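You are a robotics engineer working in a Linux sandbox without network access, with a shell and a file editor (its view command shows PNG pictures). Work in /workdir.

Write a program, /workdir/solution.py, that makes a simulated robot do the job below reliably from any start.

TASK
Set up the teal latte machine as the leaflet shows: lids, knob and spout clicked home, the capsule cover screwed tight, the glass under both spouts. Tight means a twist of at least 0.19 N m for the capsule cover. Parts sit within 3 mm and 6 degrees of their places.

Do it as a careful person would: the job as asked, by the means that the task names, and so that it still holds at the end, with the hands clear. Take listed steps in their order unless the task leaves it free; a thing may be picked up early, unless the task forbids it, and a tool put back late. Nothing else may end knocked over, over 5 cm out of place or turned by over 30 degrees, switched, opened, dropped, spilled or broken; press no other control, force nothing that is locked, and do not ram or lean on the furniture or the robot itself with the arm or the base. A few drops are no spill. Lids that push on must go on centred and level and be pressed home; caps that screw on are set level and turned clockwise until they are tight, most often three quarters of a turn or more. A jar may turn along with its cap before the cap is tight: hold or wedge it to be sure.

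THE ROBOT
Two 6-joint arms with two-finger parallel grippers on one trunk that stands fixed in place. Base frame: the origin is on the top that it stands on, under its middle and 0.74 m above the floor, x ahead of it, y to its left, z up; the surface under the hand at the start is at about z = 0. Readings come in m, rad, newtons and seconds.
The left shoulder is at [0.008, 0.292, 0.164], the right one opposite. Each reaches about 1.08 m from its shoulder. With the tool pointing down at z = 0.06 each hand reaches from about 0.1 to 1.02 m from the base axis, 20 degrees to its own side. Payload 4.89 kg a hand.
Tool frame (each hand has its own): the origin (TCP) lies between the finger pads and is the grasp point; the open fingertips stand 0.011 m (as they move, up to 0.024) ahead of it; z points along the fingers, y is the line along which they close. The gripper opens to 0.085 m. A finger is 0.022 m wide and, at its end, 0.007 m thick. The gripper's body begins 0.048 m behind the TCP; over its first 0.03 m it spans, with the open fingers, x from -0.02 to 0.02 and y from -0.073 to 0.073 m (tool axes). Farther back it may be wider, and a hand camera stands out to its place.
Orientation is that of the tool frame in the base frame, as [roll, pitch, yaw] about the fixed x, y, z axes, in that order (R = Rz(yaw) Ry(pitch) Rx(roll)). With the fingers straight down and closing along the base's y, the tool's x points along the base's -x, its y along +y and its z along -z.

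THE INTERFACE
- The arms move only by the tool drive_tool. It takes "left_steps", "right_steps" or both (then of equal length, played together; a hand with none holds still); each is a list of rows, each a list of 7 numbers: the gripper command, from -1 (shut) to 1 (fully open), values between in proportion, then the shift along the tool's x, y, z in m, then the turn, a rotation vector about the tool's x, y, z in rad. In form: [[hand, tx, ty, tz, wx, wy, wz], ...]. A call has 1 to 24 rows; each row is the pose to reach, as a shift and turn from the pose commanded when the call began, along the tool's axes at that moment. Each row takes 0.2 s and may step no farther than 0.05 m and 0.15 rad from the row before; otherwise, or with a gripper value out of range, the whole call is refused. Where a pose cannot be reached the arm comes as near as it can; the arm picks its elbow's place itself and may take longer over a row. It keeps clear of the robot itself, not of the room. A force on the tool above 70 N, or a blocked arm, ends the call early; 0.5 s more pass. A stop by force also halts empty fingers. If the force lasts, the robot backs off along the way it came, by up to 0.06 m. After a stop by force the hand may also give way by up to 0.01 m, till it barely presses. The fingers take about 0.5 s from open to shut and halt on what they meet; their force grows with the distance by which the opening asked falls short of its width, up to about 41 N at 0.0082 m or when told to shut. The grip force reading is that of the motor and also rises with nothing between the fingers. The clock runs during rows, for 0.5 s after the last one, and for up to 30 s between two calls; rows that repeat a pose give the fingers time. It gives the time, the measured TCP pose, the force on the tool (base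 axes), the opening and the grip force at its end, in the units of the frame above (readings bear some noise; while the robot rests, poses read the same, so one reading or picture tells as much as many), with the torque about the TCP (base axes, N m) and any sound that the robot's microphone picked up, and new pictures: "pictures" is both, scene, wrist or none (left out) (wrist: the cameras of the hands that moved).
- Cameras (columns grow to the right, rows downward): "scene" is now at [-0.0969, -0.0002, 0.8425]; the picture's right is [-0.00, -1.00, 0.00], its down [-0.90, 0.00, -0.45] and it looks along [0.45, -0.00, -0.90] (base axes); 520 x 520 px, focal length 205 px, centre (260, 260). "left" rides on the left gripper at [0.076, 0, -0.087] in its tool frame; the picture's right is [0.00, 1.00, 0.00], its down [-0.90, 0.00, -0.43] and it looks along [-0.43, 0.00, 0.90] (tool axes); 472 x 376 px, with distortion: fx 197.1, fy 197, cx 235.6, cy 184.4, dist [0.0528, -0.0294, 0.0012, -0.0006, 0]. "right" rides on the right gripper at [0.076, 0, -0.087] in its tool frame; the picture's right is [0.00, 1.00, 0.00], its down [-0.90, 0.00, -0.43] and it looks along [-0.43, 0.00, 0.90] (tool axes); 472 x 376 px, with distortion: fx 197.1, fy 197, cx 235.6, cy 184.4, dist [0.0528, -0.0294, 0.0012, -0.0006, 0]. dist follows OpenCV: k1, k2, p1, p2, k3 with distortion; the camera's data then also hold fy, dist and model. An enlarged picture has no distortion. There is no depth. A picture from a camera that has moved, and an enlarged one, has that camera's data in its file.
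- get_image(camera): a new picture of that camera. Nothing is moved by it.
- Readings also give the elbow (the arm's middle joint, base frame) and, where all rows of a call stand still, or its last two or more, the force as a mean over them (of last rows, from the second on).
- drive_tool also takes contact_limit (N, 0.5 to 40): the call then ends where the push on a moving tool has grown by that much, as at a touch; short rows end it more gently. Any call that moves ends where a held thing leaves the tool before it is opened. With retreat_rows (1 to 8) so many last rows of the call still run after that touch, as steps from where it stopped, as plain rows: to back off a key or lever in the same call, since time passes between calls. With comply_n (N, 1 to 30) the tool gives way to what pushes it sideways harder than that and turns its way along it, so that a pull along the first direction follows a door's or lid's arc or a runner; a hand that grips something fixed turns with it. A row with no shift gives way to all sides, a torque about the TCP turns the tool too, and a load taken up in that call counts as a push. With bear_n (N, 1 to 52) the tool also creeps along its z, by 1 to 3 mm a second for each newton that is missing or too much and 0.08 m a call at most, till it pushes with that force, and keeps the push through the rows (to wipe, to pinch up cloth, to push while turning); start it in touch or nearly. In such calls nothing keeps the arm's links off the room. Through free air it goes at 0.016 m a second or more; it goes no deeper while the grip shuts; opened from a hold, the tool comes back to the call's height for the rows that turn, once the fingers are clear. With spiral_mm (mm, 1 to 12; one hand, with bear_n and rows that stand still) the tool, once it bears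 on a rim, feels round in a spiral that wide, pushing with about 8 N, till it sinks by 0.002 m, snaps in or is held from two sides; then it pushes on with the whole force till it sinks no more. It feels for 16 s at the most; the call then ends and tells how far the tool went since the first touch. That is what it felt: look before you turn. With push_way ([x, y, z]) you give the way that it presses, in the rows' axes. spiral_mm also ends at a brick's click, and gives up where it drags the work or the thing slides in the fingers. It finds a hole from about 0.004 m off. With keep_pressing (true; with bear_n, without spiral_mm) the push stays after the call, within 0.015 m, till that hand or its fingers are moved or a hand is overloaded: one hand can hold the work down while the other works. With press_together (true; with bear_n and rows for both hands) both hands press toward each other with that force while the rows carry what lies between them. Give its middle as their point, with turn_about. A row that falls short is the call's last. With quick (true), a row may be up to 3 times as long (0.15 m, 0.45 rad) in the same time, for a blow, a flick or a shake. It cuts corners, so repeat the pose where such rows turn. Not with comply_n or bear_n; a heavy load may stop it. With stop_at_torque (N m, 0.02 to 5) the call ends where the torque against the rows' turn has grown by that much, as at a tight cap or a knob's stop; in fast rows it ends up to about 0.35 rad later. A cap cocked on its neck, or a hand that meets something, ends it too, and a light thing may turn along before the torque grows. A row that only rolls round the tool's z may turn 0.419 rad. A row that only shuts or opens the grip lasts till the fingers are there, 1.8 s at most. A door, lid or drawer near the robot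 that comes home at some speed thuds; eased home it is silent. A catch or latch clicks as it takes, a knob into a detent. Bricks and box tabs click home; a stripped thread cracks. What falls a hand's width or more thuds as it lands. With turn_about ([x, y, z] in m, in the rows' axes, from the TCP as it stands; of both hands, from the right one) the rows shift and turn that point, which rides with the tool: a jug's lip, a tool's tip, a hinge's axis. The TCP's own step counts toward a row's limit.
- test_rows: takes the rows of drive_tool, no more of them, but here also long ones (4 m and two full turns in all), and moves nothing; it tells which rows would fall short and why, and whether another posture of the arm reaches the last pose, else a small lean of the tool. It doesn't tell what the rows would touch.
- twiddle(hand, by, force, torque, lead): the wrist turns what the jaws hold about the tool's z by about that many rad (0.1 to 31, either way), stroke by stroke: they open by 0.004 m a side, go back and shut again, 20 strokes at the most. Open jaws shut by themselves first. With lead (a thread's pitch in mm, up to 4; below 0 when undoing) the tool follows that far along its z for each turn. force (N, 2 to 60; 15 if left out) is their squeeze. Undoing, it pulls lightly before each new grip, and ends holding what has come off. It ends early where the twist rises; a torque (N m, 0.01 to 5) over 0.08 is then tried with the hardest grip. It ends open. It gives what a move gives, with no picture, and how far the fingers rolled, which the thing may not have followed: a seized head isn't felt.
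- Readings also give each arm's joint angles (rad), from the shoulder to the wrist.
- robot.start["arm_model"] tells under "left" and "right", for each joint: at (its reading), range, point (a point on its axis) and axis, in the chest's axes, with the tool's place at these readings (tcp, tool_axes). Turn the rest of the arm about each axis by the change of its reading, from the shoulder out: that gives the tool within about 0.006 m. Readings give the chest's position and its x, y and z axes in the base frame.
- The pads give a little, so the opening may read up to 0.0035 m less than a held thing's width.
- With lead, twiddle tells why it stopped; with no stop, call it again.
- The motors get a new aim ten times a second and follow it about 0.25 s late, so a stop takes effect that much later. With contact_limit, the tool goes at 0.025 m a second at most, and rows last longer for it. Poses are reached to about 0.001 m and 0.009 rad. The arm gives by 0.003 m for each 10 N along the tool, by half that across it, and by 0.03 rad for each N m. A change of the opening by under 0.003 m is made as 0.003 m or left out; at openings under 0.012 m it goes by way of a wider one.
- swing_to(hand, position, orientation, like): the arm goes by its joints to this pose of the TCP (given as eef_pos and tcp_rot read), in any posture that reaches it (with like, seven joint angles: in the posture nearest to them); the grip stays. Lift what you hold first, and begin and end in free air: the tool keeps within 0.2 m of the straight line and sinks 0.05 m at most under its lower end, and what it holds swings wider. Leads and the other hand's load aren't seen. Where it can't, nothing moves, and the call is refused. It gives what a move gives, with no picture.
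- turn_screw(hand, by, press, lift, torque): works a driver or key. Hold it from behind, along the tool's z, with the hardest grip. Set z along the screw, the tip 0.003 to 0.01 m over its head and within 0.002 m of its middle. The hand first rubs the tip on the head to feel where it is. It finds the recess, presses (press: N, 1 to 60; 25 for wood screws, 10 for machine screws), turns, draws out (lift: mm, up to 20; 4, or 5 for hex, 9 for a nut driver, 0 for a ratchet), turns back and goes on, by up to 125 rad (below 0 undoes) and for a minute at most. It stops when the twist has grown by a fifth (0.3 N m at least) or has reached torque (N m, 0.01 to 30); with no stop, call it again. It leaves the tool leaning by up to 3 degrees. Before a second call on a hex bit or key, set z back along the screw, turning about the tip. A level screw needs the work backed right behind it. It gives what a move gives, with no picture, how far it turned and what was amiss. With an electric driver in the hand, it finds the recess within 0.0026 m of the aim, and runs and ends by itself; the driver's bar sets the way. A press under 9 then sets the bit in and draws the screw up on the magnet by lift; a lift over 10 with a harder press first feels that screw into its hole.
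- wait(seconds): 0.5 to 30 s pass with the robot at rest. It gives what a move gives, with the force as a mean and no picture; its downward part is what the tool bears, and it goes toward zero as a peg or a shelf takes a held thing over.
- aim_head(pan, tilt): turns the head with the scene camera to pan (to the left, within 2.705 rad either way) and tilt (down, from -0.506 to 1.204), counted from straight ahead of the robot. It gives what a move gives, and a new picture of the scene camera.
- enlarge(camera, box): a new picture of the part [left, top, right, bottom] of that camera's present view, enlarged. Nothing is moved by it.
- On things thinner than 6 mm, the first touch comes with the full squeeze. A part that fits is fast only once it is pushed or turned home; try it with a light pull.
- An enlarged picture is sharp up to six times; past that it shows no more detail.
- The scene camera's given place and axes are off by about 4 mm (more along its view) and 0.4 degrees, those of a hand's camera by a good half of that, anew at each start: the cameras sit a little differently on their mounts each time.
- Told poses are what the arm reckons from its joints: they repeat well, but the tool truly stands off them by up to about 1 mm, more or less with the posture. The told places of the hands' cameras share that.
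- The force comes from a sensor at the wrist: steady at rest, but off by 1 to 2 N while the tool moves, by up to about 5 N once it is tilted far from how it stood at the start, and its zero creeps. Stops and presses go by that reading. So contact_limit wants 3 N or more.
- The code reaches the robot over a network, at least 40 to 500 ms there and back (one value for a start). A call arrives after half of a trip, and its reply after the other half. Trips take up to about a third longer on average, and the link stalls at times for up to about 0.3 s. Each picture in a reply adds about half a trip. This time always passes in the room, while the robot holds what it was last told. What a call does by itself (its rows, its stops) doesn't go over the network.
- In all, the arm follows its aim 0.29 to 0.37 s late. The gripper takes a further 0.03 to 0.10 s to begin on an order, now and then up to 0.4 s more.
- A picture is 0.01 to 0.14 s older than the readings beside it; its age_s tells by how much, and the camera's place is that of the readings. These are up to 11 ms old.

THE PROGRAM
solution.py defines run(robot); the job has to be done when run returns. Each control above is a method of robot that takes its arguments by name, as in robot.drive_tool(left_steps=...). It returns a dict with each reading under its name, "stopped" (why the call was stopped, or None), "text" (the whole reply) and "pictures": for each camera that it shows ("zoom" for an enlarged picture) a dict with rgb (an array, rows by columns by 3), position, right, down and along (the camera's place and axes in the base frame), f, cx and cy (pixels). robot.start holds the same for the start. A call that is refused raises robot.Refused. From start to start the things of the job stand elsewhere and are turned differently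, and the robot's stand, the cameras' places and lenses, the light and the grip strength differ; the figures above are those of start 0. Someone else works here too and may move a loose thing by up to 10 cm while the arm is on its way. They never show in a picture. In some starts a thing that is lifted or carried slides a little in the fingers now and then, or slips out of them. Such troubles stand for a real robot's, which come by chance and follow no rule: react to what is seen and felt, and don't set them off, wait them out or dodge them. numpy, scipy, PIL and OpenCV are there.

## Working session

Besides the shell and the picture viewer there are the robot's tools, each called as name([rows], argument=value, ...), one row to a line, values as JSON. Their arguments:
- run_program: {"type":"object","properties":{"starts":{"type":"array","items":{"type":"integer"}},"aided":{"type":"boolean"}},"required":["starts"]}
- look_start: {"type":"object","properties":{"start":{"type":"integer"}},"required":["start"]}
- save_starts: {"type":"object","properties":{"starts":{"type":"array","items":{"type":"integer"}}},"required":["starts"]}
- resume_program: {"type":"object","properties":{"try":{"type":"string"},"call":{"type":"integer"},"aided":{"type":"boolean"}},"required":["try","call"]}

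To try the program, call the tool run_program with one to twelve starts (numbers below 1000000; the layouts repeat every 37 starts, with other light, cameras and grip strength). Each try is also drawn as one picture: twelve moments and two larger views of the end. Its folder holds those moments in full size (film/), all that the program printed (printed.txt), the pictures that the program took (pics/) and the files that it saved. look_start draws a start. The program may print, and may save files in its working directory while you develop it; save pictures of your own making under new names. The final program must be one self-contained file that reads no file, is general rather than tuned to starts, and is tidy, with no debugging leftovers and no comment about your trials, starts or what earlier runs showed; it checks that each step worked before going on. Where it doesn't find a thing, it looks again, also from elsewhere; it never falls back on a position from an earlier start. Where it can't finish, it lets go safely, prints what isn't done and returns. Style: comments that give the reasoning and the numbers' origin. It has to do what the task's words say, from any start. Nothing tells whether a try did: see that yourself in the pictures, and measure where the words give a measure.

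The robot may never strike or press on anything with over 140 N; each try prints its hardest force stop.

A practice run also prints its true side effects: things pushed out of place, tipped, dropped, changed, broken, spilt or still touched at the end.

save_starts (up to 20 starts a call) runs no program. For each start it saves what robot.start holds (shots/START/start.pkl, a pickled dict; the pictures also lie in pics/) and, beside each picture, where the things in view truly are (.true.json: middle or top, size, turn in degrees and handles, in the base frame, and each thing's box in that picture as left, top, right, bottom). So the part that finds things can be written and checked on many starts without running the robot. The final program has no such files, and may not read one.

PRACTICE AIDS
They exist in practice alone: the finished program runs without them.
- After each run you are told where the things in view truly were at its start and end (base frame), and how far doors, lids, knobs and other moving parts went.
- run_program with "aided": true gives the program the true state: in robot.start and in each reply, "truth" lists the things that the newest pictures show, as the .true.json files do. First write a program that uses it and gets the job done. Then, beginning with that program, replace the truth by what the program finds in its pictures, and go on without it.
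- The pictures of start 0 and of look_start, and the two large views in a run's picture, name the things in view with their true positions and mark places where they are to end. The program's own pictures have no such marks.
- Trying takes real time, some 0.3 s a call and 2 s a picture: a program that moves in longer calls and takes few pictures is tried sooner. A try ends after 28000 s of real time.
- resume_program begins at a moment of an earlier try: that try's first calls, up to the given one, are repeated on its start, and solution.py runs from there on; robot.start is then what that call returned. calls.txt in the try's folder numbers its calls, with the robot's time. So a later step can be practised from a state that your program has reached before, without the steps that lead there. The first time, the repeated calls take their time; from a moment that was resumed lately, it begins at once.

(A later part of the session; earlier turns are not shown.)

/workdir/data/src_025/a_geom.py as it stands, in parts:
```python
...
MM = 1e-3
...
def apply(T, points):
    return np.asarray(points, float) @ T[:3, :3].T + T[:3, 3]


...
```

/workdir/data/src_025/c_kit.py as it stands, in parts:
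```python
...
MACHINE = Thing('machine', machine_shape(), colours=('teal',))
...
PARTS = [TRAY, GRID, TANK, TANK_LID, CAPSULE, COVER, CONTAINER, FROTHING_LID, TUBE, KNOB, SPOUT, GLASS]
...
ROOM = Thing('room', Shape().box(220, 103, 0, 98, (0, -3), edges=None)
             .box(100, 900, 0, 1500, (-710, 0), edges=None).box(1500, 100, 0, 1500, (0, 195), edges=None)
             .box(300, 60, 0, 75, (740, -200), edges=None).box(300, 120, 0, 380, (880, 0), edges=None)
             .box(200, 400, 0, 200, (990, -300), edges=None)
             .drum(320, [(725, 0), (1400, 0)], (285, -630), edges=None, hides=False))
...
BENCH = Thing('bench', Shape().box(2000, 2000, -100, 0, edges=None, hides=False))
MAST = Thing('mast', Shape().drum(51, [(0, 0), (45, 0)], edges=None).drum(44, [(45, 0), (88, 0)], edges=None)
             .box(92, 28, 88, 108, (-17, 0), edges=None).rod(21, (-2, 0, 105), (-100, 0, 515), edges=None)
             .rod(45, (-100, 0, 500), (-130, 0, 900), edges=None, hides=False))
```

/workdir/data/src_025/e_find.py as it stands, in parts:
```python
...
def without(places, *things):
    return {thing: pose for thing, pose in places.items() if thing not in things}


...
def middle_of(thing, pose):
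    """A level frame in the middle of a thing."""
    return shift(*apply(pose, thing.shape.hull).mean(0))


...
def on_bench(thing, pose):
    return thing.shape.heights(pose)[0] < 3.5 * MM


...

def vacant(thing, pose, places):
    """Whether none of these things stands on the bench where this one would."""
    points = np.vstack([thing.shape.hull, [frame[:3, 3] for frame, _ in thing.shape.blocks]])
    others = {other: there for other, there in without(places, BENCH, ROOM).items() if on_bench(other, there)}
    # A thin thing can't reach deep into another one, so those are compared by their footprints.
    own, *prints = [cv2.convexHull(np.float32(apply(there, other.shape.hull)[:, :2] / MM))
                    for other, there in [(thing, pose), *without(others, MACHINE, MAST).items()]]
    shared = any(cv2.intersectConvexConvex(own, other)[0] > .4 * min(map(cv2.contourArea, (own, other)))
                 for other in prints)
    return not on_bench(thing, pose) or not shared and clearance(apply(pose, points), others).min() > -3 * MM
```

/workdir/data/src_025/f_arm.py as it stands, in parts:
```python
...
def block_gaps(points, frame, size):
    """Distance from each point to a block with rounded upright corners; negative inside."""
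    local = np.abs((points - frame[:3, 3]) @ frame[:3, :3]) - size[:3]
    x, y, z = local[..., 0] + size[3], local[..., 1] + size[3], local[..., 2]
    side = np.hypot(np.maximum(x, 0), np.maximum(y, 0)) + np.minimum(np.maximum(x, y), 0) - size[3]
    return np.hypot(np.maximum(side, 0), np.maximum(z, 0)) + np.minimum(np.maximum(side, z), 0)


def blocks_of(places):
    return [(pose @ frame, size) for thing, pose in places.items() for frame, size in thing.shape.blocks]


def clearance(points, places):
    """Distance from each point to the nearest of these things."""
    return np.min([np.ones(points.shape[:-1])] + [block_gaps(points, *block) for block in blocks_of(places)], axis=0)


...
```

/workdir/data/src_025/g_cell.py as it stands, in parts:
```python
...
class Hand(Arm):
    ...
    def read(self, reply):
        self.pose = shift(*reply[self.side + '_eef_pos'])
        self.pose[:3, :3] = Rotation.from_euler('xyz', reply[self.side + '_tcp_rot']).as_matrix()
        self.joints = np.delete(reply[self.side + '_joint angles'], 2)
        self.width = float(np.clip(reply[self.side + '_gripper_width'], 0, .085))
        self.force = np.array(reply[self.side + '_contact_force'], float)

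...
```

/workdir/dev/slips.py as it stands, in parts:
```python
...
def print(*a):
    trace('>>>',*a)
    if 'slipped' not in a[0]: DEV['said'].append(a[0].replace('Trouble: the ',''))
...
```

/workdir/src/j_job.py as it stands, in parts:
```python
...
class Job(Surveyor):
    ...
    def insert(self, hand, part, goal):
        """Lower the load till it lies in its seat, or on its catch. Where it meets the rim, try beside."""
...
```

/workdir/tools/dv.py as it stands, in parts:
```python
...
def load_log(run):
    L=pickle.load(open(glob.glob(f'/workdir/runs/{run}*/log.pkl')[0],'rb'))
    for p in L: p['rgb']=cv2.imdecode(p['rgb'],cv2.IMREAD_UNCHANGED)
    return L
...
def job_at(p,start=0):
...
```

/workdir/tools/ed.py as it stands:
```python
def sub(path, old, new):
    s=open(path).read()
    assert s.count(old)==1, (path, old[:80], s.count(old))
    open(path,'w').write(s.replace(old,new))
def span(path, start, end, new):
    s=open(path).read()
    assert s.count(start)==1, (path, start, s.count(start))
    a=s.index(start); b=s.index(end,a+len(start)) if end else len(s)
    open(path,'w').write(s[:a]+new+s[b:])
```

```bash
cd /workdir && sed -n 60,93p src/f_arm.py && python3 - <<'E'
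import sys; sys.path.insert(0,'tools')
from ed import *
span('src/e_find.py','def vacant(',None,'''def vacant(thing, pose, places):
    """Whether none of these things stands on the bench where this one would."""
    # The room is known only to 10 mm.
    room = {ROOM: places[ROOM]} if ROOM in places and thing in PARTS else {}
    if clearance(middle_of(thing, pose)[:3, 3], room) < -10 * MM:
        return False
    points = np.vstack([thing.shape.hull, [frame[:3, 3] for frame, _ in thing.shape.blocks]])
    others = {other: there for other, there in without(places, BENCH, ROOM).items() if on_bench(other, there)}
    # A thin thing can't reach deep into another one, so those are compared by their footprints.
    own, *prints = [cv2.convexHull(np.float32(apply(there, other.shape.hull)[:, :2] / MM))
                    for other, there in [(thing, pose), *without(others, MACHINE, MAST).items()]]
    shared = any(cv2.intersectConvexConvex(own, other)[0] > .4 * min(map(cv2.contourArea, (own, other)))
                 for other in prints)
    return not on_bench(thing, pose) or not shared and clearance(apply(pose, points), others).min() > -3 * MM
''')
E
cat > /tmp/t.py <<'E'
exec(open('/workdir/tools/dv.py').read())
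L=load_log('024_start49')
p=L[-1]; j=job_at(p)
for t,P in j.places.items():
    if t in PARTS: print(t.name, P[:3,3], vacant(t,P,without(j.places,t)), clearance(middle_of(t,P)[:3,3],{ROOM:j.places[ROOM]}))
E
python3 /tmp/t.py; python3 tools/build.py names log
```

```text
        x = np.sin(roll)[:, None] * np.cross(link, z) - np.cos(roll)[:, None] * link
        end = upper + fore + self.ASIDE * side
        wrist = end + self.WRIST * link
        balls = ([0 * side + UP * d for d in (-.13, -.06, .01)] + [side * d for d in (.07, .138, .158)]
                 + [upper * k / 7 + .138 * side for k in range(1, 7)] + [upper + side * d for d in (.158, .11, .06, .01)]
                 + [upper + fore * k / 7 + .007 * side for k in range(1, 7)]
                 + [end - side * d for d in (.127, .09, .05)] + [end + link * d for d in (-.02, .04)]
                 + [wrist + z * d for d in (-.02, .02, .05)])
        poses = np.tile(np.eye(4), (len(pan), 1, 1))
        x, z = x * self.mirror, z * self.mirror
        poses[:, :3] = np.dstack([x, np.cross(z, x), z, (self.base + wrist) * self.mirror + self.TOOL * z])
        return poses, (self.base + np.stack(balls, 1)) * self.mirror


def carried(poses, points):
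    """These points of the tool frame, for each of the poses."""
    return points[:, :3] @ poses[:, :3, :3].transpose(0, 2, 1) + poses[:, None, :3, 3]


def block_gaps(points, frame, size):
    """Distance from each point to a block with rounded upright corners; negative inside."""
    local = np.abs((points - frame[:3, 3]) @ frame[:3, :3]) - size[:3]
    x, y, z = local[..., 0] + size[3], local[..., 1] + size[3], local[..., 2]
    side = np.hypot(np.maximum(x, 0), np.maximum(y, 0)) + np.minimum(np.maximum(x, y), 0) - size[3]
    return np.hypot(np.maximum(side, 0), np.maximum(z, 0)) + np.minimum(np.maximum(side, z), 0)


def blocks_of(places):
    return [(pose @ frame, size) for thing, pose in places.items() for frame, size in thing.shape.blocks]


def clearance(points, places):
    """Distance from each point to the nearest of these things."""
    return np.min([np.ones(points.shape[:-1])] + [block_gaps(points, *block) for block in blocks_of(places)], axis=0)
tank lid [0.47 0.52 0.  ] True 0.15850406479936738
froth knob [ 0.3  -0.13  0.  ] True 0.1704799565694238
drip tray [0.32 0.1  0.01] True 0.1514111278965853
drip grid [0.32 0.1  0.03] True 0.15215332831511422
water tank [0.61 0.27 0.04] False -0.018445979732816586
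capsule [0.39 0.09 0.18] True 0.12044927255897964
capsule cover [0.39 0.09 0.18] True 0.12680571464318344
milk container [0.31 0.01 0.01] True 0.1595538885748428
frothing lid [0.31 0.01 0.1 ] True 0.16294151351791705
suction tube [ 0.33 -0.37  0.  ] True -0.0007867726127847724
milk spout [0.3  0.03 0.12] True 0.17288549876128223
glass [0.32 0.1  0.04] True 0.15412634861331984
built 2563 lines
```

```bash
cd /workdir && python3 - <<'E'
import sys; sys.path.insert(0,'tools')
from ed import *
sub('src/e_find.py','''    # The room is known only to 10 mm.
    room = {ROOM: places[ROOM]} if ROOM in places and thing in PARTS else {}
    if clearance(middle_of(thing, pose)[:3, 3], room) < -10 * MM:
        return False
''','''    if ROOM in places and thing in PARTS:
        # The riser's place is known only to 10 mm.
        riser = blocks_of({ROOM: places[ROOM]})[0]
        if block_gaps(middle_of(thing, pose)[:3, 3], *riser) < -10 * MM:
            return False
''')
E
python3 /tmp/t.py | head -5; python3 tools/build.py names log
```

```text
tank lid [0.47 0.52 0.  ] True 0.15850406479936738
froth knob [ 0.3  -0.13  0.  ] True 0.1704799565694238
drip tray [0.32 0.1  0.01] True 0.1514111278965853
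drip grid [0.32 0.1  0.03] True 0.15215332831511422
water tank [0.61 0.27 0.04] False -0.018445979732816586
built 2564 lines
```

run_program(starts=[259,260,261,262,263,264,265,266,267,268,269,270], aided=true)

```text
start 259: the program ran to its end; ended at 1042 s after 560 calls; force stops 0; side effects: none; picture: runs/025_start259/film.png
truly, at the start (base frame, m): teal latte machine middle [0.373, -0.061, 0.092], turned -94.0 degrees; small drip tray middle [0.122, -0.079, 0.012], turned -168.0 degrees; drip grid middle [0.526, 0.214, 0.007], turned 114.0 degrees; tall water tank middle [0.259, 0.342, 0.07], turned -142.0 degrees; short milk container middle [0.468, -0.384, 0.048], turned 72.0 degrees; suction tube middle [0.273, -0.353, 0.069], turned -79.0 degrees; latte glass middle [0.171, 0.129, 0.038], turned -28.0 degrees; water tank lid middle [0.461, 0.332, 0.013], turned -142.0 degrees; capsule cover middle [0.222, 0.027, 0.023], turned -92.0 degrees; frothing lid middle [0.366, -0.378, 0.015], turned 92.0 degrees; froth knob middle [0.251, -0.424, 0.011], turned -26.0 degrees; milk spout middle [0.259, -0.282, 0.038], turned -79.0 degrees; leaflet middle [0.624, -0.07, 0.233], turned -90.0 degrees; letter d middle [0.443, -0.546, 0.038], turned -90.0 degrees; letter h middle [0.387, -0.546, 0.038], turned -90.0 degrees; letter e middle [0.443, -0.592, 0.038], turned -90.0 degrees
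truly, at the end (base frame, m): teal latte machine middle [0.373, -0.061, 0.092], turned -94.0 degrees; small drip tray middle [0.327, -0.06, 0.02], turned 85.0 degrees; drip grid middle [0.327, -0.06, 0.033], turned -95.0 degrees; tall water tank middle [0.401, 0.028, 0.082], turned -95.0 degrees; short milk container middle [0.322, -0.153, 0.06], turned 86.0 degrees; suction tube middle [0.325, -0.167, 0.083], turned 29.0 degrees; latte glass middle [0.326, -0.06, 0.078], turned 71.0 degrees; water tank lid middle [0.401, 0.028, 0.159], turned 85.0 degrees; capsule cover middle [0.398, -0.066, 0.198], turned 152.0 degrees; frothing lid middle [0.322, -0.153, 0.116], turned -95.0 degrees; froth knob middle [0.325, -0.167, 0.142], turned -16.0 degrees; milk spout middle [0.313, -0.102, 0.134], turned -95.0 degrees; leaflet middle [0.624, -0.07, 0.233], turned -90.0 degrees; drying block middle [0.264, -0.308, 0.018], turned -79.0 degrees; letter d middle [0.443, -0.546, 0.038], turned -90.0 degrees; letter h middle [0.387, -0.546, 0.038], turned -90.0 degrees
#104 TRUTH MOVED drip grid [0.526, 0.214, 0.007] -> [0.443, 0.228, 0.007] tilt 0
#106 Trouble: the drip grid does not show where it was.
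#559 The latte machine is set up.
off: []
calls 560 time 1041 cpu 207

start 260: the program ran to its end; ended at 1260 s after 580 calls; force stops 0; side effects: none; picture: runs/025_start260/film.png
truly, at the start (base frame, m): teal latte machine middle [0.397, -0.015, 0.092], turned -91.0 degrees; small drip tray middle [0.4, 0.21, 0.012], turned 13.0 degrees; drip grid middle [0.138, 0.123, 0.007], turned -12.0 degrees; tall water tank middle [0.337, 0.421, 0.07], turned 115.0 degrees; purple coffee capsule middle [0.449, -0.221, 0.013], turned -43.0 degrees; short milk container middle [0.242, -0.334, 0.048], turned -25.0 degrees; suction tube middle [0.342, -0.299, 0.069], turned -86.0 degrees; latte glass middle [0.223, 0.138, 0.038], turned 163.0 degrees; water tank lid middle [0.509, 0.303, 0.013], turned -126.0 degrees; capsule cover middle [0.265, 0.239, 0.023], turned 126.0 degrees; frothing lid middle [0.221, -0.078, 0.015], turned -42.0 degrees; froth knob middle [0.344, -0.417, 0.011], turned -25.0 degrees; milk spout middle [0.337, -0.227, 0.038], turned -86.0 degrees; leaflet middle [0.624, -0.02, 0.233], turned -90.0 degrees; drying block middle [0.339, -0.252, 0.018], turned -86.0 degrees
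truly, at the end (base frame, m): teal latte machine middle [0.397, -0.016, 0.092], turned -91.0 degrees; small drip tray middle [0.352, -0.019, 0.02], turned -91.0 degrees; drip grid middle [0.351, -0.019, 0.033], turned -91.0 degrees; tall water tank middle [0.419, 0.074, 0.082], turned -91.0 degrees; purple coffee capsule middle [0.422, -0.018, 0.188], turned -29.0 degrees; short milk container middle [0.351, -0.11, 0.06], turned -90.0 degrees; suction tube middle [0.355, -0.124, 0.083], turned -40.0 degrees; latte glass middle [0.35, -0.018, 0.078], turned -79.0 degrees; water tank lid middle [0.419, 0.074, 0.159], turned 89.0 degrees; capsule cover middle [0.422, -0.019, 0.198], turned -54.0 degrees; frothing lid middle [0.351, -0.11, 0.116], turned -90.0 degrees; froth knob middle [0.355, -0.124, 0.142], turned 50.0 degrees; milk spout middle [0.337, -0.06, 0.134], turned -90.0 degrees; drying block middle [0.339, -0.252, 0.018], turned -86.0 degrees; leaflet middle [0.624, -0.02, 0.233], turned -90.0 degrees; letter h middle [0.387, -0.496, 0.038], turned -90.0 degrees
#149 Trouble: the drip grid has slipped out of the fingers.
#579 The latte machine is set up.
off: []
calls 580 time 1259 cpu 176

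start 261: the program ran to its end; ended at 1217 s after 540 calls; force stops 0; side effects: none; picture: runs/025_start261/film.png
truly, at the start (base frame, m): teal latte machine middle [0.357, 0.035, 0.092], turned -91.0 degrees; small drip tray middle [0.186, 0.398, 0.012], turned -25.0 degrees; drip grid middle [0.174, 0.046, 0.007], turned -155.0 degrees; tall water tank middle [0.413, 0.285, 0.07], turned 167.0 degrees; purple coffee capsule middle [0.182, -0.101, 0.013], turned 102.0 degrees; short milk container middle [0.379, -0.23, 0.048], turned 174.0 degrees; suction tube middle [0.296, -0.272, 0.069], turned -84.0 degrees; latte glass middle [0.074, 0.236, 0.038], turned 91.0 degrees; water tank lid middle [0.36, 0.414, 0.013], turned 68.0 degrees; capsule cover middle [0.193, 0.187, 0.023], turned 152.0 degrees; frothing lid middle [0.143, -0.241, 0.015], turned 161.0 degrees; froth knob middle [0.39, -0.349, 0.011], turned -83.0 degrees; milk spout middle [0.288, -0.2, 0.038], turned -84.0 degrees; leaflet middle [0.579, 0.031, 0.233], turned -90.0 degrees; letter d middle [0.393, -0.446, 0.038], turned -90.0 degrees; letter e middle [0.393, -0.492, 0.038], turned -90.0 degrees
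truly, at the end (base frame, m): teal latte machine middle [0.357, 0.034, 0.092], turned -91.0 degrees; small drip tray middle [0.312, 0.032, 0.02], turned 89.0 degrees; drip grid middle [0.312, 0.031, 0.033], turned 89.0 degrees; tall water tank middle [0.379, 0.125, 0.082], turned -91.0 degrees; purple coffee capsule middle [0.382, 0.031, 0.188], turned 131.0 degrees; short milk container middle [0.311, -0.059, 0.06], turned 89.0 degrees; suction tube middle [0.314, -0.073, 0.083], turned -47.0 degrees; latte glass middle [0.312, 0.032, 0.078], turned -59.0 degrees; water tank lid middle [0.379, 0.125, 0.159], turned 88.0 degrees; capsule cover middle [0.382, 0.031, 0.198], turned -41.0 degrees; frothing lid middle [0.311, -0.059, 0.116], turned -92.0 degrees; froth knob middle [0.315, -0.073, 0.142], turned 29.0 degrees; milk spout middle [0.299, -0.009, 0.134], turned -91.0 degrees; leaflet middle [0.579, 0.031, 0.233], turned -90.0 degrees; letter d middle [0.393, -0.446, 0.038], turned -90.0 degrees; letter h middle [0.337, -0.446, 0.038], turned -90.0 degrees
#205 TRUTH MOVED water tank lid [0.36, 0.414, 0.013] -> [0.279, 0.382, 0.013] tilt 0
#207 Trouble: the tank lid does not show where it was.
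#539 The latte machine is set up.
off: []
calls 540 time 1216 cpu 181

start 262: the program ran to its end; ended at 1025 s after 569 calls; force stops 0; side effects: none; picture: runs/025_start262/film.png
truly, at the start (base frame, m): teal latte machine middle [0.373, 0.084, 0.092], turned -93.0 degrees; small drip tray middle [0.455, 0.301, 0.012], turned -48.0 degrees; drip grid middle [0.202, 0.177, 0.007], turned -137.0 degrees; tall water tank middle [0.545, 0.469, 0.07], turned 26.0 degrees; purple coffee capsule middle [0.085, 0.22, 0.013], turned 44.0 degrees; short milk container middle [0.518, -0.206, 0.048], turned -8.0 degrees; suction tube middle [0.259, -0.204, 0.069], turned -120.0 degrees; latte glass middle [0.378, 0.516, 0.038], turned -31.0 degrees; water tank lid middle [0.365, 0.408, 0.013], turned -94.0 degrees; capsule cover middle [0.313, 0.308, 0.023], turned 151.0 degrees; frothing lid middle [0.386, -0.233, 0.015], turned 95.0 degrees; froth knob middle [0.402, -0.15, 0.011], turned -21.0 degrees; milk spout middle [0.295, -0.141, 0.038], turned -120.0 degrees; leaflet middle [0.624, 0.08, 0.233], turned -90.0 degrees; drying block middle [0.282, -0.163, 0.018], turned -120.0 degrees
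truly, at the end (base frame, m): teal latte machine middle [0.373, 0.084, 0.092], turned -93.0 degrees; small drip tray middle [0.328, 0.083, 0.02], turned -93.0 degrees; drip grid middle [0.328, 0.082, 0.033], turned 87.0 degrees; tall water tank middle [0.398, 0.174, 0.082], turned -93.0 degrees; short milk container middle [0.323, -0.008, 0.06], turned 87.0 degrees; suction tube middle [0.327, -0.022, 0.083], turned -94.0 degrees; latte glass middle [0.327, 0.082, 0.078], turned 165.0 degrees; water tank lid middle [0.398, 0.174, 0.159], turned 86.0 degrees; capsule cover middle [0.398, 0.079, 0.198], turned -48.0 degrees; frothing lid middle [0.323, -0.008, 0.116], turned -94.0 degrees; froth knob middle [0.326, -0.022, 0.142], turned 6.0 degrees; milk spout middle [0.313, 0.043, 0.134], turned -93.0 degrees; leaflet middle [0.624, 0.08, 0.233], turned -90.0 degrees; letter d middle [0.443, -0.396, 0.038], turned -90.0 degrees; letter h middle [0.387, -0.396, 0.038], turned -90.0 degrees; letter e middle [0.443, -0.442, 0.038], turned -90.0 degrees
#100 TRUTH MOVED drip grid [0.202, 0.177, 0.007] -> [0.23, 0.26, 0.007] tilt 0
#102 Trouble: the drip grid does not show where it was.
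#261 Trouble: the capsule has slipped out of the fingers.
#568 The latte machine is set up.
off: []
calls 569 time 1025 cpu 197

start 263: the program ran to its end; ended at 1177 s after 622 calls; force stops 0; side effects: none; picture: runs/025_start263/film.png
truly, at the start (base frame, m): teal latte machine middle [0.345, 0.083, 0.092], turned -90.0 degrees; small drip tray middle [0.381, 0.349, 0.012], turned -28.0 degrees; drip grid middle [0.053, 0.105, 0.007], turned -126.0 degrees; tall water tank middle [0.543, 0.41, 0.07], turned 28.0 degrees; purple coffee capsule middle [0.199, 0.117, 0.013], turned 127.0 degrees; short milk container middle [0.475, -0.208, 0.048], turned -56.0 degrees; suction tube middle [0.227, -0.209, 0.069], turned -98.0 degrees; latte glass middle [0.3, 0.54, 0.038], turned -78.0 degrees; capsule cover middle [0.192, 0.01, 0.023], turned -81.0 degrees; frothing lid middle [0.332, -0.194, 0.015], turned 44.0 degrees; froth knob middle [0.205, -0.054, 0.011], turned 100.0 degrees; milk spout middle [0.237, -0.137, 0.038], turned -98.0 degrees; leaflet middle [0.568, 0.074, 0.233], turned -91.0 degrees; letter d middle [0.393, -0.396, 0.038], turned -90.0 degrees; drying block middle [0.234, -0.163, 0.018], turned -98.0 degrees
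truly, at the end (base frame, m): teal latte machine middle [0.345, 0.083, 0.092], turned -90.0 degrees; small drip tray middle [0.299, 0.08, 0.02], turned 90.0 degrees; drip grid middle [0.299, 0.08, 0.033], turned 89.0 degrees; tall water tank middle [0.365, 0.174, 0.082], turned -90.0 degrees; purple coffee capsule middle [0.37, 0.08, 0.188], turned 149.0 degrees; short milk container middle [0.3, -0.013, 0.06], turned -90.0 degrees; suction tube middle [0.304, -0.027, 0.083], turned -64.0 degrees; latte glass middle [0.298, 0.081, 0.078], turned 117.0 degrees; water tank lid middle [0.365, 0.174, 0.159], turned 90.0 degrees; capsule cover middle [0.37, 0.08, 0.198], turned 82.0 degrees; frothing lid middle [0.3, -0.013, 0.116], turned -90.0 degrees; froth knob middle [0.304, -0.027, 0.142], turned 90.0 degrees; milk spout middle [0.287, 0.037, 0.134], turned -90.0 degrees; leaflet middle [0.568, 0.074, 0.233], turned -91.0 degrees; letter d middle [0.393, -0.396, 0.038], turned -90.0 degrees; letter h middle [0.337, -0.396, 0.038], turned -90.0 degrees
#254 Trouble: the tank lid has slipped out of the fingers.
#268 TRUTH MOVED water tank lid [0.058, 0.256, 0.013] -> [0.093, 0.191, 0.013] tilt 0
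#271 Trouble: the tank lid does not show where it was.
#621 The latte machine is set up.
off: []
calls 622 time 1176 cpu 247

start 264: the program ran to its end; ended at 927 s after 551 calls; force stops 0; side effects: none; picture: runs/025_start264/film.png
truly, at the start (base frame, m): teal latte machine middle [0.407, 0.072, 0.092], turned -87.0 degrees; small drip tray middle [0.209, 0.085, 0.012], turned 105.0 degrees; drip grid middle [0.217, -0.019, 0.007], turned -70.0 degrees; tall water tank middle [0.49, 0.337, 0.07], turned 102.0 degrees; purple coffee capsule middle [0.263, -0.261, 0.013], turned -55.0 degrees; short milk container middle [0.435, -0.127, 0.048], turned 0.0 degrees; suction tube middle [0.381, -0.293, 0.069], turned -71.0 degrees; water tank lid middle [0.315, 0.303, 0.013], turned -174.0 degrees; capsule cover middle [0.149, 0.175, 0.023], turned 159.0 degrees; frothing lid middle [0.157, -0.109, 0.015], turned -13.0 degrees; froth knob middle [0.282, -0.139, 0.011], turned -66.0 degrees; milk spout middle [0.358, -0.224, 0.038], turned -71.0 degrees; leaflet middle [0.624, 0.03, 0.233], turned -90.0 degrees; letter d middle [0.443, -0.446, 0.038], turned -90.0 degrees; letter e middle [0.443, -0.492, 0.038], turned -90.0 degrees; drying block middle [0.366, -0.249, 0.018], turned -71.0 degrees
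truly, at the end (base frame, m): teal latte machine middle [0.407, 0.072, 0.092], turned -87.0 degrees; small drip tray middle [0.362, 0.067, 0.02], turned -87.0 degrees; drip grid middle [0.362, 0.067, 0.033], turned -86.0 degrees; tall water tank middle [0.423, 0.164, 0.082], turned -87.0 degrees; short milk container middle [0.368, -0.024, 0.06], turned -87.0 degrees; suction tube middle [0.373, -0.038, 0.083], turned -27.0 degrees; latte glass middle [0.36, 0.067, 0.078], turned -136.0 degrees; water tank lid middle [0.423, 0.164, 0.159], turned 93.0 degrees; capsule cover middle [0.432, 0.071, 0.198], turned -52.0 degrees; frothing lid middle [0.368, -0.024, 0.116], turned -87.0 degrees; froth knob middle [0.373, -0.038, 0.142], turned -33.0 degrees; milk spout middle [0.352, 0.025, 0.134], turned -87.0 degrees; leaflet middle [0.624, 0.03, 0.233], turned -90.0 degrees; drying block middle [0.366, -0.249, 0.018], turned -71.0 degrees; letter d middle [0.443, -0.446, 0.038], turned -90.0 degrees; letter h middle [0.387, -0.446, 0.038], turned -90.0 degrees
#324 TRUTH MOVED short milk container [0.435, -0.127, 0.048] -> [0.354, -0.122, 0.048] tilt 0
#326 Trouble: the milk container does not show where it was.
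#550 The latte machine is set up.
off: []
calls 551 time 927 cpu 167

start 265: the program ran to its end; ended at 1263 s after 621 calls; force stops 0; side effects: none; picture: runs/025_start265/film.png
truly, at the start (base frame, m): teal latte machine middle [0.395, 0.083, 0.092], turned -90.0 degrees; small drip tray middle [0.23, 0.305, 0.012], turned 171.0 degrees; drip grid middle [0.216, 0.191, 0.007], turned -106.0 degrees; tall water tank middle [0.4, 0.317, 0.07], turned 168.0 degrees; purple coffee capsule middle [0.206, -0.183, 0.013], turned 61.0 degrees; short milk container middle [0.438, -0.155, 0.048], turned 18.0 degrees; suction tube middle [0.308, -0.223, 0.069], turned -81.0 degrees; latte glass middle [0.239, 0.1, 0.038], turned 100.0 degrees; water tank lid middle [0.476, 0.439, 0.013], turned 4.0 degrees; capsule cover middle [0.154, 0.083, 0.023], turned 56.0 degrees; frothing lid middle [0.156, -0.03, 0.015], turned 43.0 degrees; froth knob middle [0.376, -0.26, 0.011], turned 161.0 degrees; milk spout middle [0.297, -0.151, 0.038], turned -81.0 degrees; leaflet middle [0.624, 0.08, 0.233], turned -90.0 degrees; drying block middle [0.301, -0.177, 0.018], turned -81.0 degrees; letter d middle [0.443, -0.396, 0.038], turned -90.0 degrees
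truly, at the end (base frame, m): teal latte machine middle [0.395, 0.083, 0.092], turned -90.0 degrees; small drip tray middle [0.35, 0.08, 0.02], turned 90.0 degrees; drip grid middle [0.35, 0.08, 0.033], turned -90.0 degrees; tall water tank middle [0.415, 0.174, 0.082], turned 90.0 degrees; short milk container middle [0.351, -0.011, 0.06], turned -90.0 degrees; suction tube middle [0.355, -0.025, 0.083], turned -49.0 degrees; latte glass middle [0.349, 0.08, 0.078], turned 31.0 degrees; water tank lid middle [0.415, 0.174, 0.159], turned -90.0 degrees; capsule cover middle [0.42, 0.08, 0.198], turned -53.0 degrees; frothing lid middle [0.351, -0.011, 0.116], turned -90.0 degrees; froth knob middle [0.355, -0.025, 0.142], turned -138.0 degrees; milk spout middle [0.338, 0.039, 0.134], turned -90.0 degrees; leaflet middle [0.624, 0.08, 0.233], turned -90.0 degrees; letter d middle [0.443, -0.396, 0.038], turned -90.0 degrees; letter h middle [0.387, -0.396, 0.038], turned -90.0 degrees; letter e middle [0.443, -0.442, 0.038], turned -90.0 degrees
#24 Trouble: the scene camera does not show the machine where the hands saw it.
#367 TRUTH MOVED short milk container [0.438, -0.155, 0.048] -> [0.442, -0.22, 0.048] tilt 0
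#369 Trouble: the milk container does not show where it was.
#620 The latte machine is set up.
off: []
calls 621 time 1263 cpu 210

start 266: the program ran to its end; ended at 1023 s after 574 calls; force stops 0; side effects: none; picture: runs/025_start266/film.png
truly, at the start (base frame, m): teal latte machine middle [0.385, 0.027, 0.092], turned -90.0 degrees; small drip tray middle [0.171, 0.298, 0.012], turned 87.0 degrees; drip grid middle [0.119, -0.094, 0.007], turned 123.0 degrees; tall water tank middle [0.512, 0.283, 0.07], turned -120.0 degrees; purple coffee capsule middle [0.438, -0.175, 0.013], turned 145.0 degrees; short milk container middle [0.307, -0.35, 0.048], turned 97.0 degrees; suction tube middle [0.271, -0.246, 0.069], turned -89.0 degrees; latte glass middle [0.371, 0.255, 0.038], turned 26.0 degrees; water tank lid middle [0.177, 0.109, 0.013], turned 177.0 degrees; capsule cover middle [0.21, 0.005, 0.023], turned -43.0 degrees; frothing lid middle [0.469, -0.316, 0.015], turned 134.0 degrees; froth knob middle [0.174, -0.201, 0.011], turned 72.0 degrees; milk spout middle [0.27, -0.173, 0.038], turned -89.0 degrees; leaflet middle [0.623, -0.024, 0.233], turned -88.0 degrees; drying block middle [0.271, -0.199, 0.018], turned -89.0 degrees; letter d middle [0.443, -0.496, 0.038], turned -90.0 degrees
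truly, at the end (base frame, m): teal latte machine middle [0.385, 0.027, 0.092], turned -90.0 degrees; small drip tray middle [0.34, 0.023, 0.02], turned -90.0 degrees; drip grid middle [0.341, 0.023, 0.033], turned -90.0 degrees; tall water tank middle [0.405, 0.118, 0.082], turned 90.0 degrees; purple coffee capsule middle [0.411, 0.025, 0.188], turned 159.0 degrees; short milk container middle [0.342, -0.067, 0.06], turned 90.0 degrees; latte glass middle [0.34, 0.023, 0.078], turned 178.0 degrees; water tank lid middle [0.405, 0.118, 0.159], turned -90.0 degrees; capsule cover middle [0.41, 0.024, 0.198], turned -22.0 degrees; frothing lid middle [0.342, -0.067, 0.116], turned -90.0 degrees; froth knob middle [0.346, -0.081, 0.142], turned 82.0 degrees; milk spout middle [0.328, -0.017, 0.134], turned -90.0 degrees; leaflet middle [0.623, -0.024, 0.233], turned -88.0 degrees; letter d middle [0.443, -0.496, 0.038], turned -90.0 degrees; letter h middle [0.387, -0.496, 0.038], turned -90.0 degrees; drying block middle [0.271, -0.2, 0.018], turned -90.0 degrees
#68 Trouble: the drip tray has slipped out of the fingers.
#166 Trouble: the left hand was stopped in row 3 (left hand): the force on the tool changed by as much as was asked.
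#573 The latte machine is set up.
off: []
calls 574 time 1023 cpu 219

start 267: the program ran to its end; ended at 1175 s after 595 calls; force stops 0; side effects: none; picture: runs/025_start267/film.png
truly, at the start (base frame, m): teal latte machine middle [0.306, -0.015, 0.092], turned -88.0 degrees; small drip tray middle [0.204, 0.197, 0.012], turned -115.0 degrees; drip grid middle [0.402, 0.263, 0.007], turned -13.0 degrees; tall water tank middle [0.308, 0.213, 0.07], turned -75.0 degrees; purple coffee capsule middle [0.171, 0.033, 0.013], turned 124.0 degrees; short milk container middle [0.064, -0.163, 0.048], turned -138.0 degrees; suction tube middle [0.213, -0.319, 0.069], turned -84.0 degrees; latte glass middle [0.164, 0.296, 0.038], turned 147.0 degrees; water tank lid middle [0.388, 0.396, 0.013], turned -138.0 degrees; capsule cover middle [0.065, 0.089, 0.023], turned -151.0 degrees; frothing lid middle [0.32, -0.34, 0.015], turned -113.0 degrees; froth knob middle [0.429, -0.283, 0.011], turned 117.0 degrees; milk spout middle [0.206, -0.247, 0.038], turned -84.0 degrees; leaflet middle [0.519, -0.027, 0.233], turned -89.0 degrees; letter d middle [0.343, -0.496, 0.038], turned -90.0 degrees; letter e middle [0.343, -0.542, 0.038], turned -90.0 degrees
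truly, at the end (base frame, m): teal latte machine middle [0.305, -0.016, 0.092], turned -89.0 degrees; small drip tray middle [0.259, -0.02, 0.02], turned 92.0 degrees; drip grid middle [0.258, -0.02, 0.033], turned 92.0 degrees; tall water tank middle [0.323, 0.075, 0.082], turned -89.0 degrees; short milk container middle [0.263, -0.112, 0.06], turned 91.0 degrees; suction tube middle [0.267, -0.126, 0.083], turned -10.0 degrees; latte glass middle [0.257, -0.019, 0.078], turned -37.0 degrees; water tank lid middle [0.323, 0.075, 0.159], turned 91.0 degrees; capsule cover middle [0.33, -0.018, 0.198], turned -167.0 degrees; frothing lid middle [0.263, -0.112, 0.116], turned -89.0 degrees; froth knob middle [0.267, -0.126, 0.142], turned 59.0 degrees; milk spout middle [0.248, -0.062, 0.134], turned -88.0 degrees; leaflet middle [0.519, -0.027, 0.233], turned -89.0 degrees
#48 TRUTH MOVED small drip tray [0.204, 0.197, 0.012] -> [0.156, 0.216, 0.012] tilt 0
#51 Trouble: the drip tray does not show where it was.
#395 Trouble: the frothing lid has slipped out of the fingers.
#594 The latte machine is set up.
off: []
calls 595 time 1174 cpu 218

start 268: the program ran to its end; ended at 927 s after 556 calls; force stops 0; side effects: none; picture: runs/025_start268/film.png
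truly, at the start (base frame, m): teal latte machine middle [0.421, -0.066, 0.092], turned -90.0 degrees; small drip tray middle [0.142, 0.161, 0.012], turned -168.0 degrees; drip grid middle [0.252, -0.001, 0.007], turned -113.0 degrees; tall water tank middle [0.398, 0.177, 0.07], turned -93.0 degrees; purple coffee capsule middle [0.259, -0.126, 0.013], turned 157.0 degrees; short milk container middle [0.49, -0.362, 0.048], turned -57.0 degrees; suction tube middle [0.24, -0.307, 0.069], turned -106.0 degrees; latte glass middle [0.308, 0.164, 0.038], turned -48.0 degrees; water tank lid middle [0.533, 0.257, 0.013], turned 139.0 degrees; capsule cover middle [0.12, -0.108, 0.023], turned 82.0 degrees; frothing lid middle [0.355, -0.293, 0.015], turned 88.0 degrees; froth knob middle [0.141, -0.011, 0.011], turned -64.0 degrees; milk spout middle [0.26, -0.237, 0.038], turned -106.0 degrees; leaflet middle [0.624, -0.07, 0.233], turned -90.0 degrees; letter d middle [0.443, -0.546, 0.038], turned -90.0 degrees; letter h middle [0.387, -0.546, 0.038], turned -90.0 degrees
truly, at the end (base frame, m): teal latte machine middle [0.421, -0.066, 0.092], turned -90.0 degrees; small drip tray middle [0.375, -0.068, 0.02], turned 90.0 degrees; drip grid middle [0.375, -0.069, 0.033], turned -90.0 degrees; tall water tank middle [0.44, 0.025, 0.082], turned -90.0 degrees; short milk container middle [0.377, -0.161, 0.06], turned -90.0 degrees; suction tube middle [0.381, -0.175, 0.083], turned -5.0 degrees; latte glass middle [0.374, -0.068, 0.078], turned 71.0 degrees; water tank lid middle [0.44, 0.025, 0.159], turned 90.0 degrees; capsule cover middle [0.446, -0.069, 0.198], turned -144.0 degrees; frothing lid middle [0.377, -0.161, 0.116], turned -90.0 degrees; froth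 knob middle [0.381, -0.175, 0.142], turned 177.0 degrees; milk spout middle [0.364, -0.111, 0.134], turned -90.0 degrees; leaflet middle [0.624, -0.07, 0.233], turned -90.0 degrees; drying block middle [0.253, -0.262, 0.018], turned -106.0 degrees; letter d middle [0.443, -0.546, 0.038], turned -90.0 degrees; letter h middle [0.387, -0.546, 0.038], turned -90.0 degrees
#555 The latte machine is set up.
off: []
calls 556 time 926 cpu 149

start 269: the program ran to its end; ended at 1093 s after 563 calls; force stops 0; side effects: none; picture: runs/025_start269/film.png
truly, at the start (base frame, m): teal latte machine middle [0.351, -0.01, 0.092], turned -91.0 degrees; small drip tray middle [0.37, 0.405, 0.012], turned -63.0 degrees; drip grid middle [0.172, 0.292, 0.007], turned -68.0 degrees; tall water tank middle [0.41, 0.256, 0.07], turned -180.0 degrees; purple coffee capsule middle [0.188, 0.162, 0.013], turned -131.0 degrees; short milk container middle [0.125, -0.08, 0.048], turned 163.0 degrees; suction tube middle [0.204, -0.31, 0.069], turned -121.0 degrees; latte glass middle [0.152, 0.076, 0.038], turned 179.0 degrees; water tank lid middle [0.519, 0.377, 0.013], turned -40.0 degrees; capsule cover middle [0.296, 0.288, 0.023], turned -116.0 degrees; frothing lid middle [0.387, -0.345, 0.015], turned -177.0 degrees; froth knob middle [0.198, -0.17, 0.011], turned -64.0 degrees; milk spout middle [0.241, -0.248, 0.038], turned -121.0 degrees; leaflet middle [0.574, -0.02, 0.233], turned -90.0 degrees; letter d middle [0.393, -0.496, 0.038], turned -90.0 degrees; letter e middle [0.393, -0.542, 0.038], turned -90.0 degrees
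truly, at the end (base frame, m): teal latte machine middle [0.351, -0.011, 0.092], turned -91.0 degrees; small drip tray middle [0.306, -0.013, 0.02], turned -91.0 degrees; drip grid middle [0.307, -0.014, 0.033], turned 89.0 degrees; tall water tank middle [0.373, 0.08, 0.082], turned 89.0 degrees; short milk container middle [0.306, -0.106, 0.06], turned 89.0 degrees; suction tube middle [0.309, -0.12, 0.083], turned -60.0 degrees; latte glass middle [0.306, -0.013, 0.078], turned -76.0 degrees; water tank lid middle [0.373, 0.08, 0.159], turned -91.0 degrees; capsule cover middle [0.376, -0.014, 0.198], turned 46.0 degrees; frothing lid middle [0.306, -0.106, 0.116], turned -91.0 degrees; froth knob middle [0.309, -0.12, 0.142], turned -75.0 degrees; milk spout middle [0.293, -0.055, 0.134], turned -90.0 degrees; drying block middle [0.227, -0.27, 0.018], turned -121.0 degrees; leaflet middle [0.574, -0.02, 0.233], turned -90.0 degrees; letter h middle [0.337, -0.496, 0.038], turned -90.0 degrees; letter d middle [0.393, -0.496, 0.038], turned -90.0 degrees
#97 TRUTH MOVED drip grid [0.172, 0.292, 0.007] -> [0.209, 0.355, 0.007] tilt 0
#99 Trouble: the drip grid does not show where it was.
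#128 Trouble: the drip grid has slipped out of the fingers.
#562 The latte machine is set up.
off: []
calls 563 time 1093 cpu 232

start 270: the program ran to its end; ended at 1415 s after 872 calls; force stops 0; side effects: none; picture: runs/025_start270/film.png
truly, at the start (base frame, m): teal latte machine middle [0.406, 0.102, 0.092], turned -87.0 degrees; small drip tray middle [0.428, 0.465, 0.012], turned 33.0 degrees; drip grid middle [0.159, 0.298, 0.007], turned -148.0 degrees; tall water tank middle [0.346, 0.341, 0.07], turned 44.0 degrees; purple coffee capsule middle [0.218, 0.012, 0.013], turned -8.0 degrees; short milk container middle [0.443, -0.108, 0.048], turned -90.0 degrees; suction tube middle [0.328, -0.203, 0.069], turned -81.0 degrees; latte glass middle [0.526, 0.413, 0.038], turned -59.0 degrees; water tank lid middle [0.265, 0.479, 0.013], turned 116.0 degrees; capsule cover middle [0.263, 0.125, 0.023], turned -19.0 degrees; frothing lid middle [0.45, -0.252, 0.015], turned -29.0 degrees; froth knob middle [0.165, -0.026, 0.011], turned 173.0 degrees; milk spout middle [0.317, -0.132, 0.038], turned -81.0 degrees; leaflet middle [0.624, 0.08, 0.233], turned -90.0 degrees; letter d middle [0.443, -0.396, 0.038], turned -90.0 degrees; letter e middle [0.443, -0.442, 0.038], turned -90.0 degrees
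truly, at the end (base frame, m): teal latte machine middle [0.405, 0.103, 0.092], turned -87.0 degrees; small drip tray middle [0.359, 0.097, 0.02], turned 93.0 degrees; drip grid middle [0.359, 0.096, 0.033], turned 93.0 degrees; tall water tank middle [0.421, 0.194, 0.082], turned -87.0 degrees; purple coffee capsule middle [0.43, 0.101, 0.188], turned -5.0 degrees; short milk container middle [0.366, 0.005, 0.06], turned -87.0 degrees; suction tube middle [0.371, -0.009, 0.083], turned -39.0 degrees; latte glass middle [0.358, 0.096, 0.078], turned -28.0 degrees; water tank lid middle [0.421, 0.194, 0.159], turned -87.0 degrees; capsule cover middle [0.43, 0.101, 0.198], turned -80.0 degrees; frothing lid middle [0.366, 0.005, 0.116], turned -87.0 degrees; froth knob middle [0.37, -0.009, 0.142], turned 159.0 degrees; milk spout middle [0.35, 0.055, 0.134], turned -88.0 degrees; leaflet middle [0.624, 0.08, 0.233], turned -90.0 degrees; letter d middle [0.443, -0.396, 0.038], turned -90.0 degrees; letter h middle [0.387, -0.396, 0.038], turned -90.0 degrees
#234 TRUTH MOVED water tank lid [0.265, 0.479, 0.013] -> [0.337, 0.442, 0.013] tilt 0
#236 Trouble: the tank lid does not show where it was.
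#871 The latte machine is set up.
off: []
calls 872 time 1414 cpu 174
```

```bash
cd /workdir && echo ---265 && grep -v review runs/025_start265/trace.txt | head -70 | cut -c1-200
```

```text
---265
#0 t=0 == get_bearings
    #1 search 3 rests, 1 views, 6.7 s
        0.70 leaflet [616.96  85.59   0.  ] lean 0 vs truth [-7.04  5.59  0.  ] -0.4
        0.70 leaflet [616.95  85.59   0.  ] lean 0 vs truth [-7.05  5.59  0.  ] -0.4
        0.67 machine [392.2   89.81   0.  ] lean 0 vs truth [-2.8   6.81  0.  ] -0.3
        0.62 leaflet [615.95 177.31   0.  ] lean 0 vs truth [-8.05 97.31  0.  ] -0.2
    #1 search 1 rests, 1 views, 1.0 s
        0.72 leaflet [616.94  85.59   0.  ] lean 0 vs truth [-7.06  5.59  0.  ] -0.4
        0.72 leaflet [616.92  85.59   0.  ] lean 0 vs truth [-7.08  5.59  0.  ] -0.4
        0.64 leaflet [615.94 177.31   0.  ] lean 0 vs truth [-8.06 97.31  0.  ] -0.2
#1 t=0 == tiles
    #7 search 13 rests, 6 views, 11.8 s
        0.68 frothing lid [151.55 -21.93   0.  ] lean 0 vs truth [-4.45  8.07  0.  ] -0.5
        0.65 drip grid [211.11 196.01   0.  ] lean 0 vs truth [-4.89  5.01  0.  ] -0.3
        0.65 capsule [ 198.93 -172.52    0.  ] lean 0 vs truth [-7.07 10.48  0.  ] 0.0
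        0.62 capsule cover [149.46  90.29   0.  ] lean 0 vs truth [-4.54  7.29  0.  ] -0.1
        0.58 drip tray [226.18 310.01   0.  ] lean 0 vs truth [-3.82  5.01  0.  ] -0.1
        0.57 drying block [ 293.33 -167.48    0.  ] lean 0 vs truth [-7.67  9.52  0.  ] -0.6
        0.51 tank lid [466.21 441.04   0.  ] lean 0 vs truth [-9.79  2.04  0.  ] -0.5
        0.50 tank lid [205.37 198.98   0.  ] lean 0 vs truth [-270.63 -240.02    0.  ] -20.4
        0.49 tank lid [218.88 195.05   0.  ] lean 0 vs truth [-257.12 -243.95    0.  ] -20.3
        0.49 tank lid [213.17 196.71   0.  ] lean 0 vs truth [-262.83 -242.29    0.  ] -20.3
        0.48 froth knob [ 365.49 -249.4     0.  ] lean 0 vs truth [-10.51  10.6    0.  ] -0.0
        0.47 frothing lid [151.4  -21.98   0.  ] lean 0 vs truth [-4.6   8.02  0.  ] 179.6
        0.46 glass [233.13 105.95   0.  ] lean 0 vs truth [-5.87  5.95  0.  ] 0.0
        0.46 milk container [ 426.46 -147.19    0.  ] lean 0 vs truth [-11.54   7.81   0.  ] 0.1
        0.44 drip grid [227.25 311.61   0.  ] lean 0 vs truth [ 11.25 120.61   0.  ] -84.4
        0.44 drip grid [460.37 438.29   0.  ] lean 0 vs truth [244.37 247.29   0.  ] 19.6
#7 t=0 == calibrate left
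#7 t=0 == go_and_see left machine    
#10 t=31 == go_and_see left machine    
#12 t=35 == go_and_see left machine    
    mount [-0.67  0.44  0.94] [-0.5   0.06  0.06] machine vs truth [ 0.51 -0.12 -0.  ] 0.3 leaflet vs truth [-6.78  5.54  0.  ] -0.4
#15 t=43 == calibrate right
#15 t=43 == go_and_see right machine    
#18 t=54 == go_and_see right machine    
#20 t=58 == go_and_see right machine    
    mount [ 1.65 -3.67  2.6 ] [-0.37  0.17 -0.22] machine vs truth [ 0.19  0.26 -0.21] 0.1 leaflet vs truth [-6.78  5.54  0.  ] -0.4
    mount [0. 0. 0.] [0. 0. 0.] machine vs truth [ 0.19  0.26 -0.21] 0.1 leaflet vs truth [-6.78  5.54  0.  ] -0.4
>>> Trouble: the scene camera does not show the machine where the hands saw it.
#24 t=70 == back_off
#24 t=70 == get_bearings
    #25 search 3 rests, 1 views, 5.9 s
        0.75 leaflet [617.38  86.05   0.  ] lean 0 vs truth [-6.62  6.05  0.  ] -0.4
        0.75 leaflet [617.32  86.07   0.  ] lean 0 vs truth [-6.68  6.07  0.  ] -0.4
        0.75 leaflet [617.16  86.11   0.  ] lean 0 vs truth [-6.84  6.11  0.  ] -0.4
        0.68 machine [392.16  89.79   0.  ] lean 0 vs truth [-2.84  6.79  0.  ] -0.3
        0.68 machine [392.14  89.79   0.  ] lean 0 vs truth [-2.86  6.79  0.  ] -0.3
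        0.30 machine [446.64  41.2    0.  ] lean 0 vs truth [ 51.64 -41.8    0.  ] -90.1
    #25 search 1 rests, 1 views, 0.9 s
        0.77 leaflet [616.84  86.19   0.  ] lean 0 vs truth [-7.16  6.19  0.  ] -0.3
#25 t=70 == tiles
    #31 search 13 rests, 6 views, 13.6 s
        0.68 frothing lid [151.51 -21.94   0.  ] lean 0 vs truth [-4.49  8.06  0.  ] -0.5
        0.66 drip grid [211.08 196.04   0.  ] lean 0 vs truth [-4.92  5.04  0.  ] -0.3
        0.64 capsule [ 198.8 -172.5    0. ] lean 0 vs truth [-7.2 10.5  0. ] 0.0
        0.63 capsule cover [149.46  90.35   0.  ] lean 0 vs truth [-4.54  7.35  0.  ] -0.2
        0.59 tank lid [470.38 441.27   0.  ] lean 0 vs truth [-5.62  2.27  0.  ] -0.7
        0.57 drying block [ 293.32 -167.49    0.  ] lean 0 vs truth [-7.68  9.51  0.  ] -0.6
        0.56 drip tray [226.08 310.01   0.  ] lean 0 vs truth [-3.92  5.01  0.  ] -0.1
        0.51 tank lid [205.41 199.     0.  ] lean 0 vs truth [-270.59 -240.      0.  ] -20.3
        0.51 water tank [393.84 320.14   0.  ] lean 0 vs truth [-6.16  3.14  0.  ] -0.1
        0.49 tank lid [218.9  195.08   0.  ] lean 0 vs truth [-257.1  -243.92    0.  ] -20.4
        0.47 froth knob [ 365.46 -249.45    0.  ] lean 0 vs truth [-10.54  10.55   0.  ] 0.0
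        0.47 frothing lid [151.4  -21.99   0.  ] lean 0 vs truth [-4.6   8.01  0.  ] 179.6
        0.46 milk container [ 426.4  -147.17    0.  ] lean 0 vs truth [-11.6    7.83   0.  ] -0.0
        0.46 glass [233.19 105.81   0.  ] lean 0 vs truth [-5.81  5.81  0.  ] -0.0
        0.46 drip grid [227.26 311.74   0.  ] lean 0 vs truth [ 11.26 120.74   0.  ] -84.2
        0.43 drip grid [225.16 191.72   0.  ] lean 0 vs truth [9.16 0.72 0.  ] -0.3
#31 t=70 == calibrate left
```

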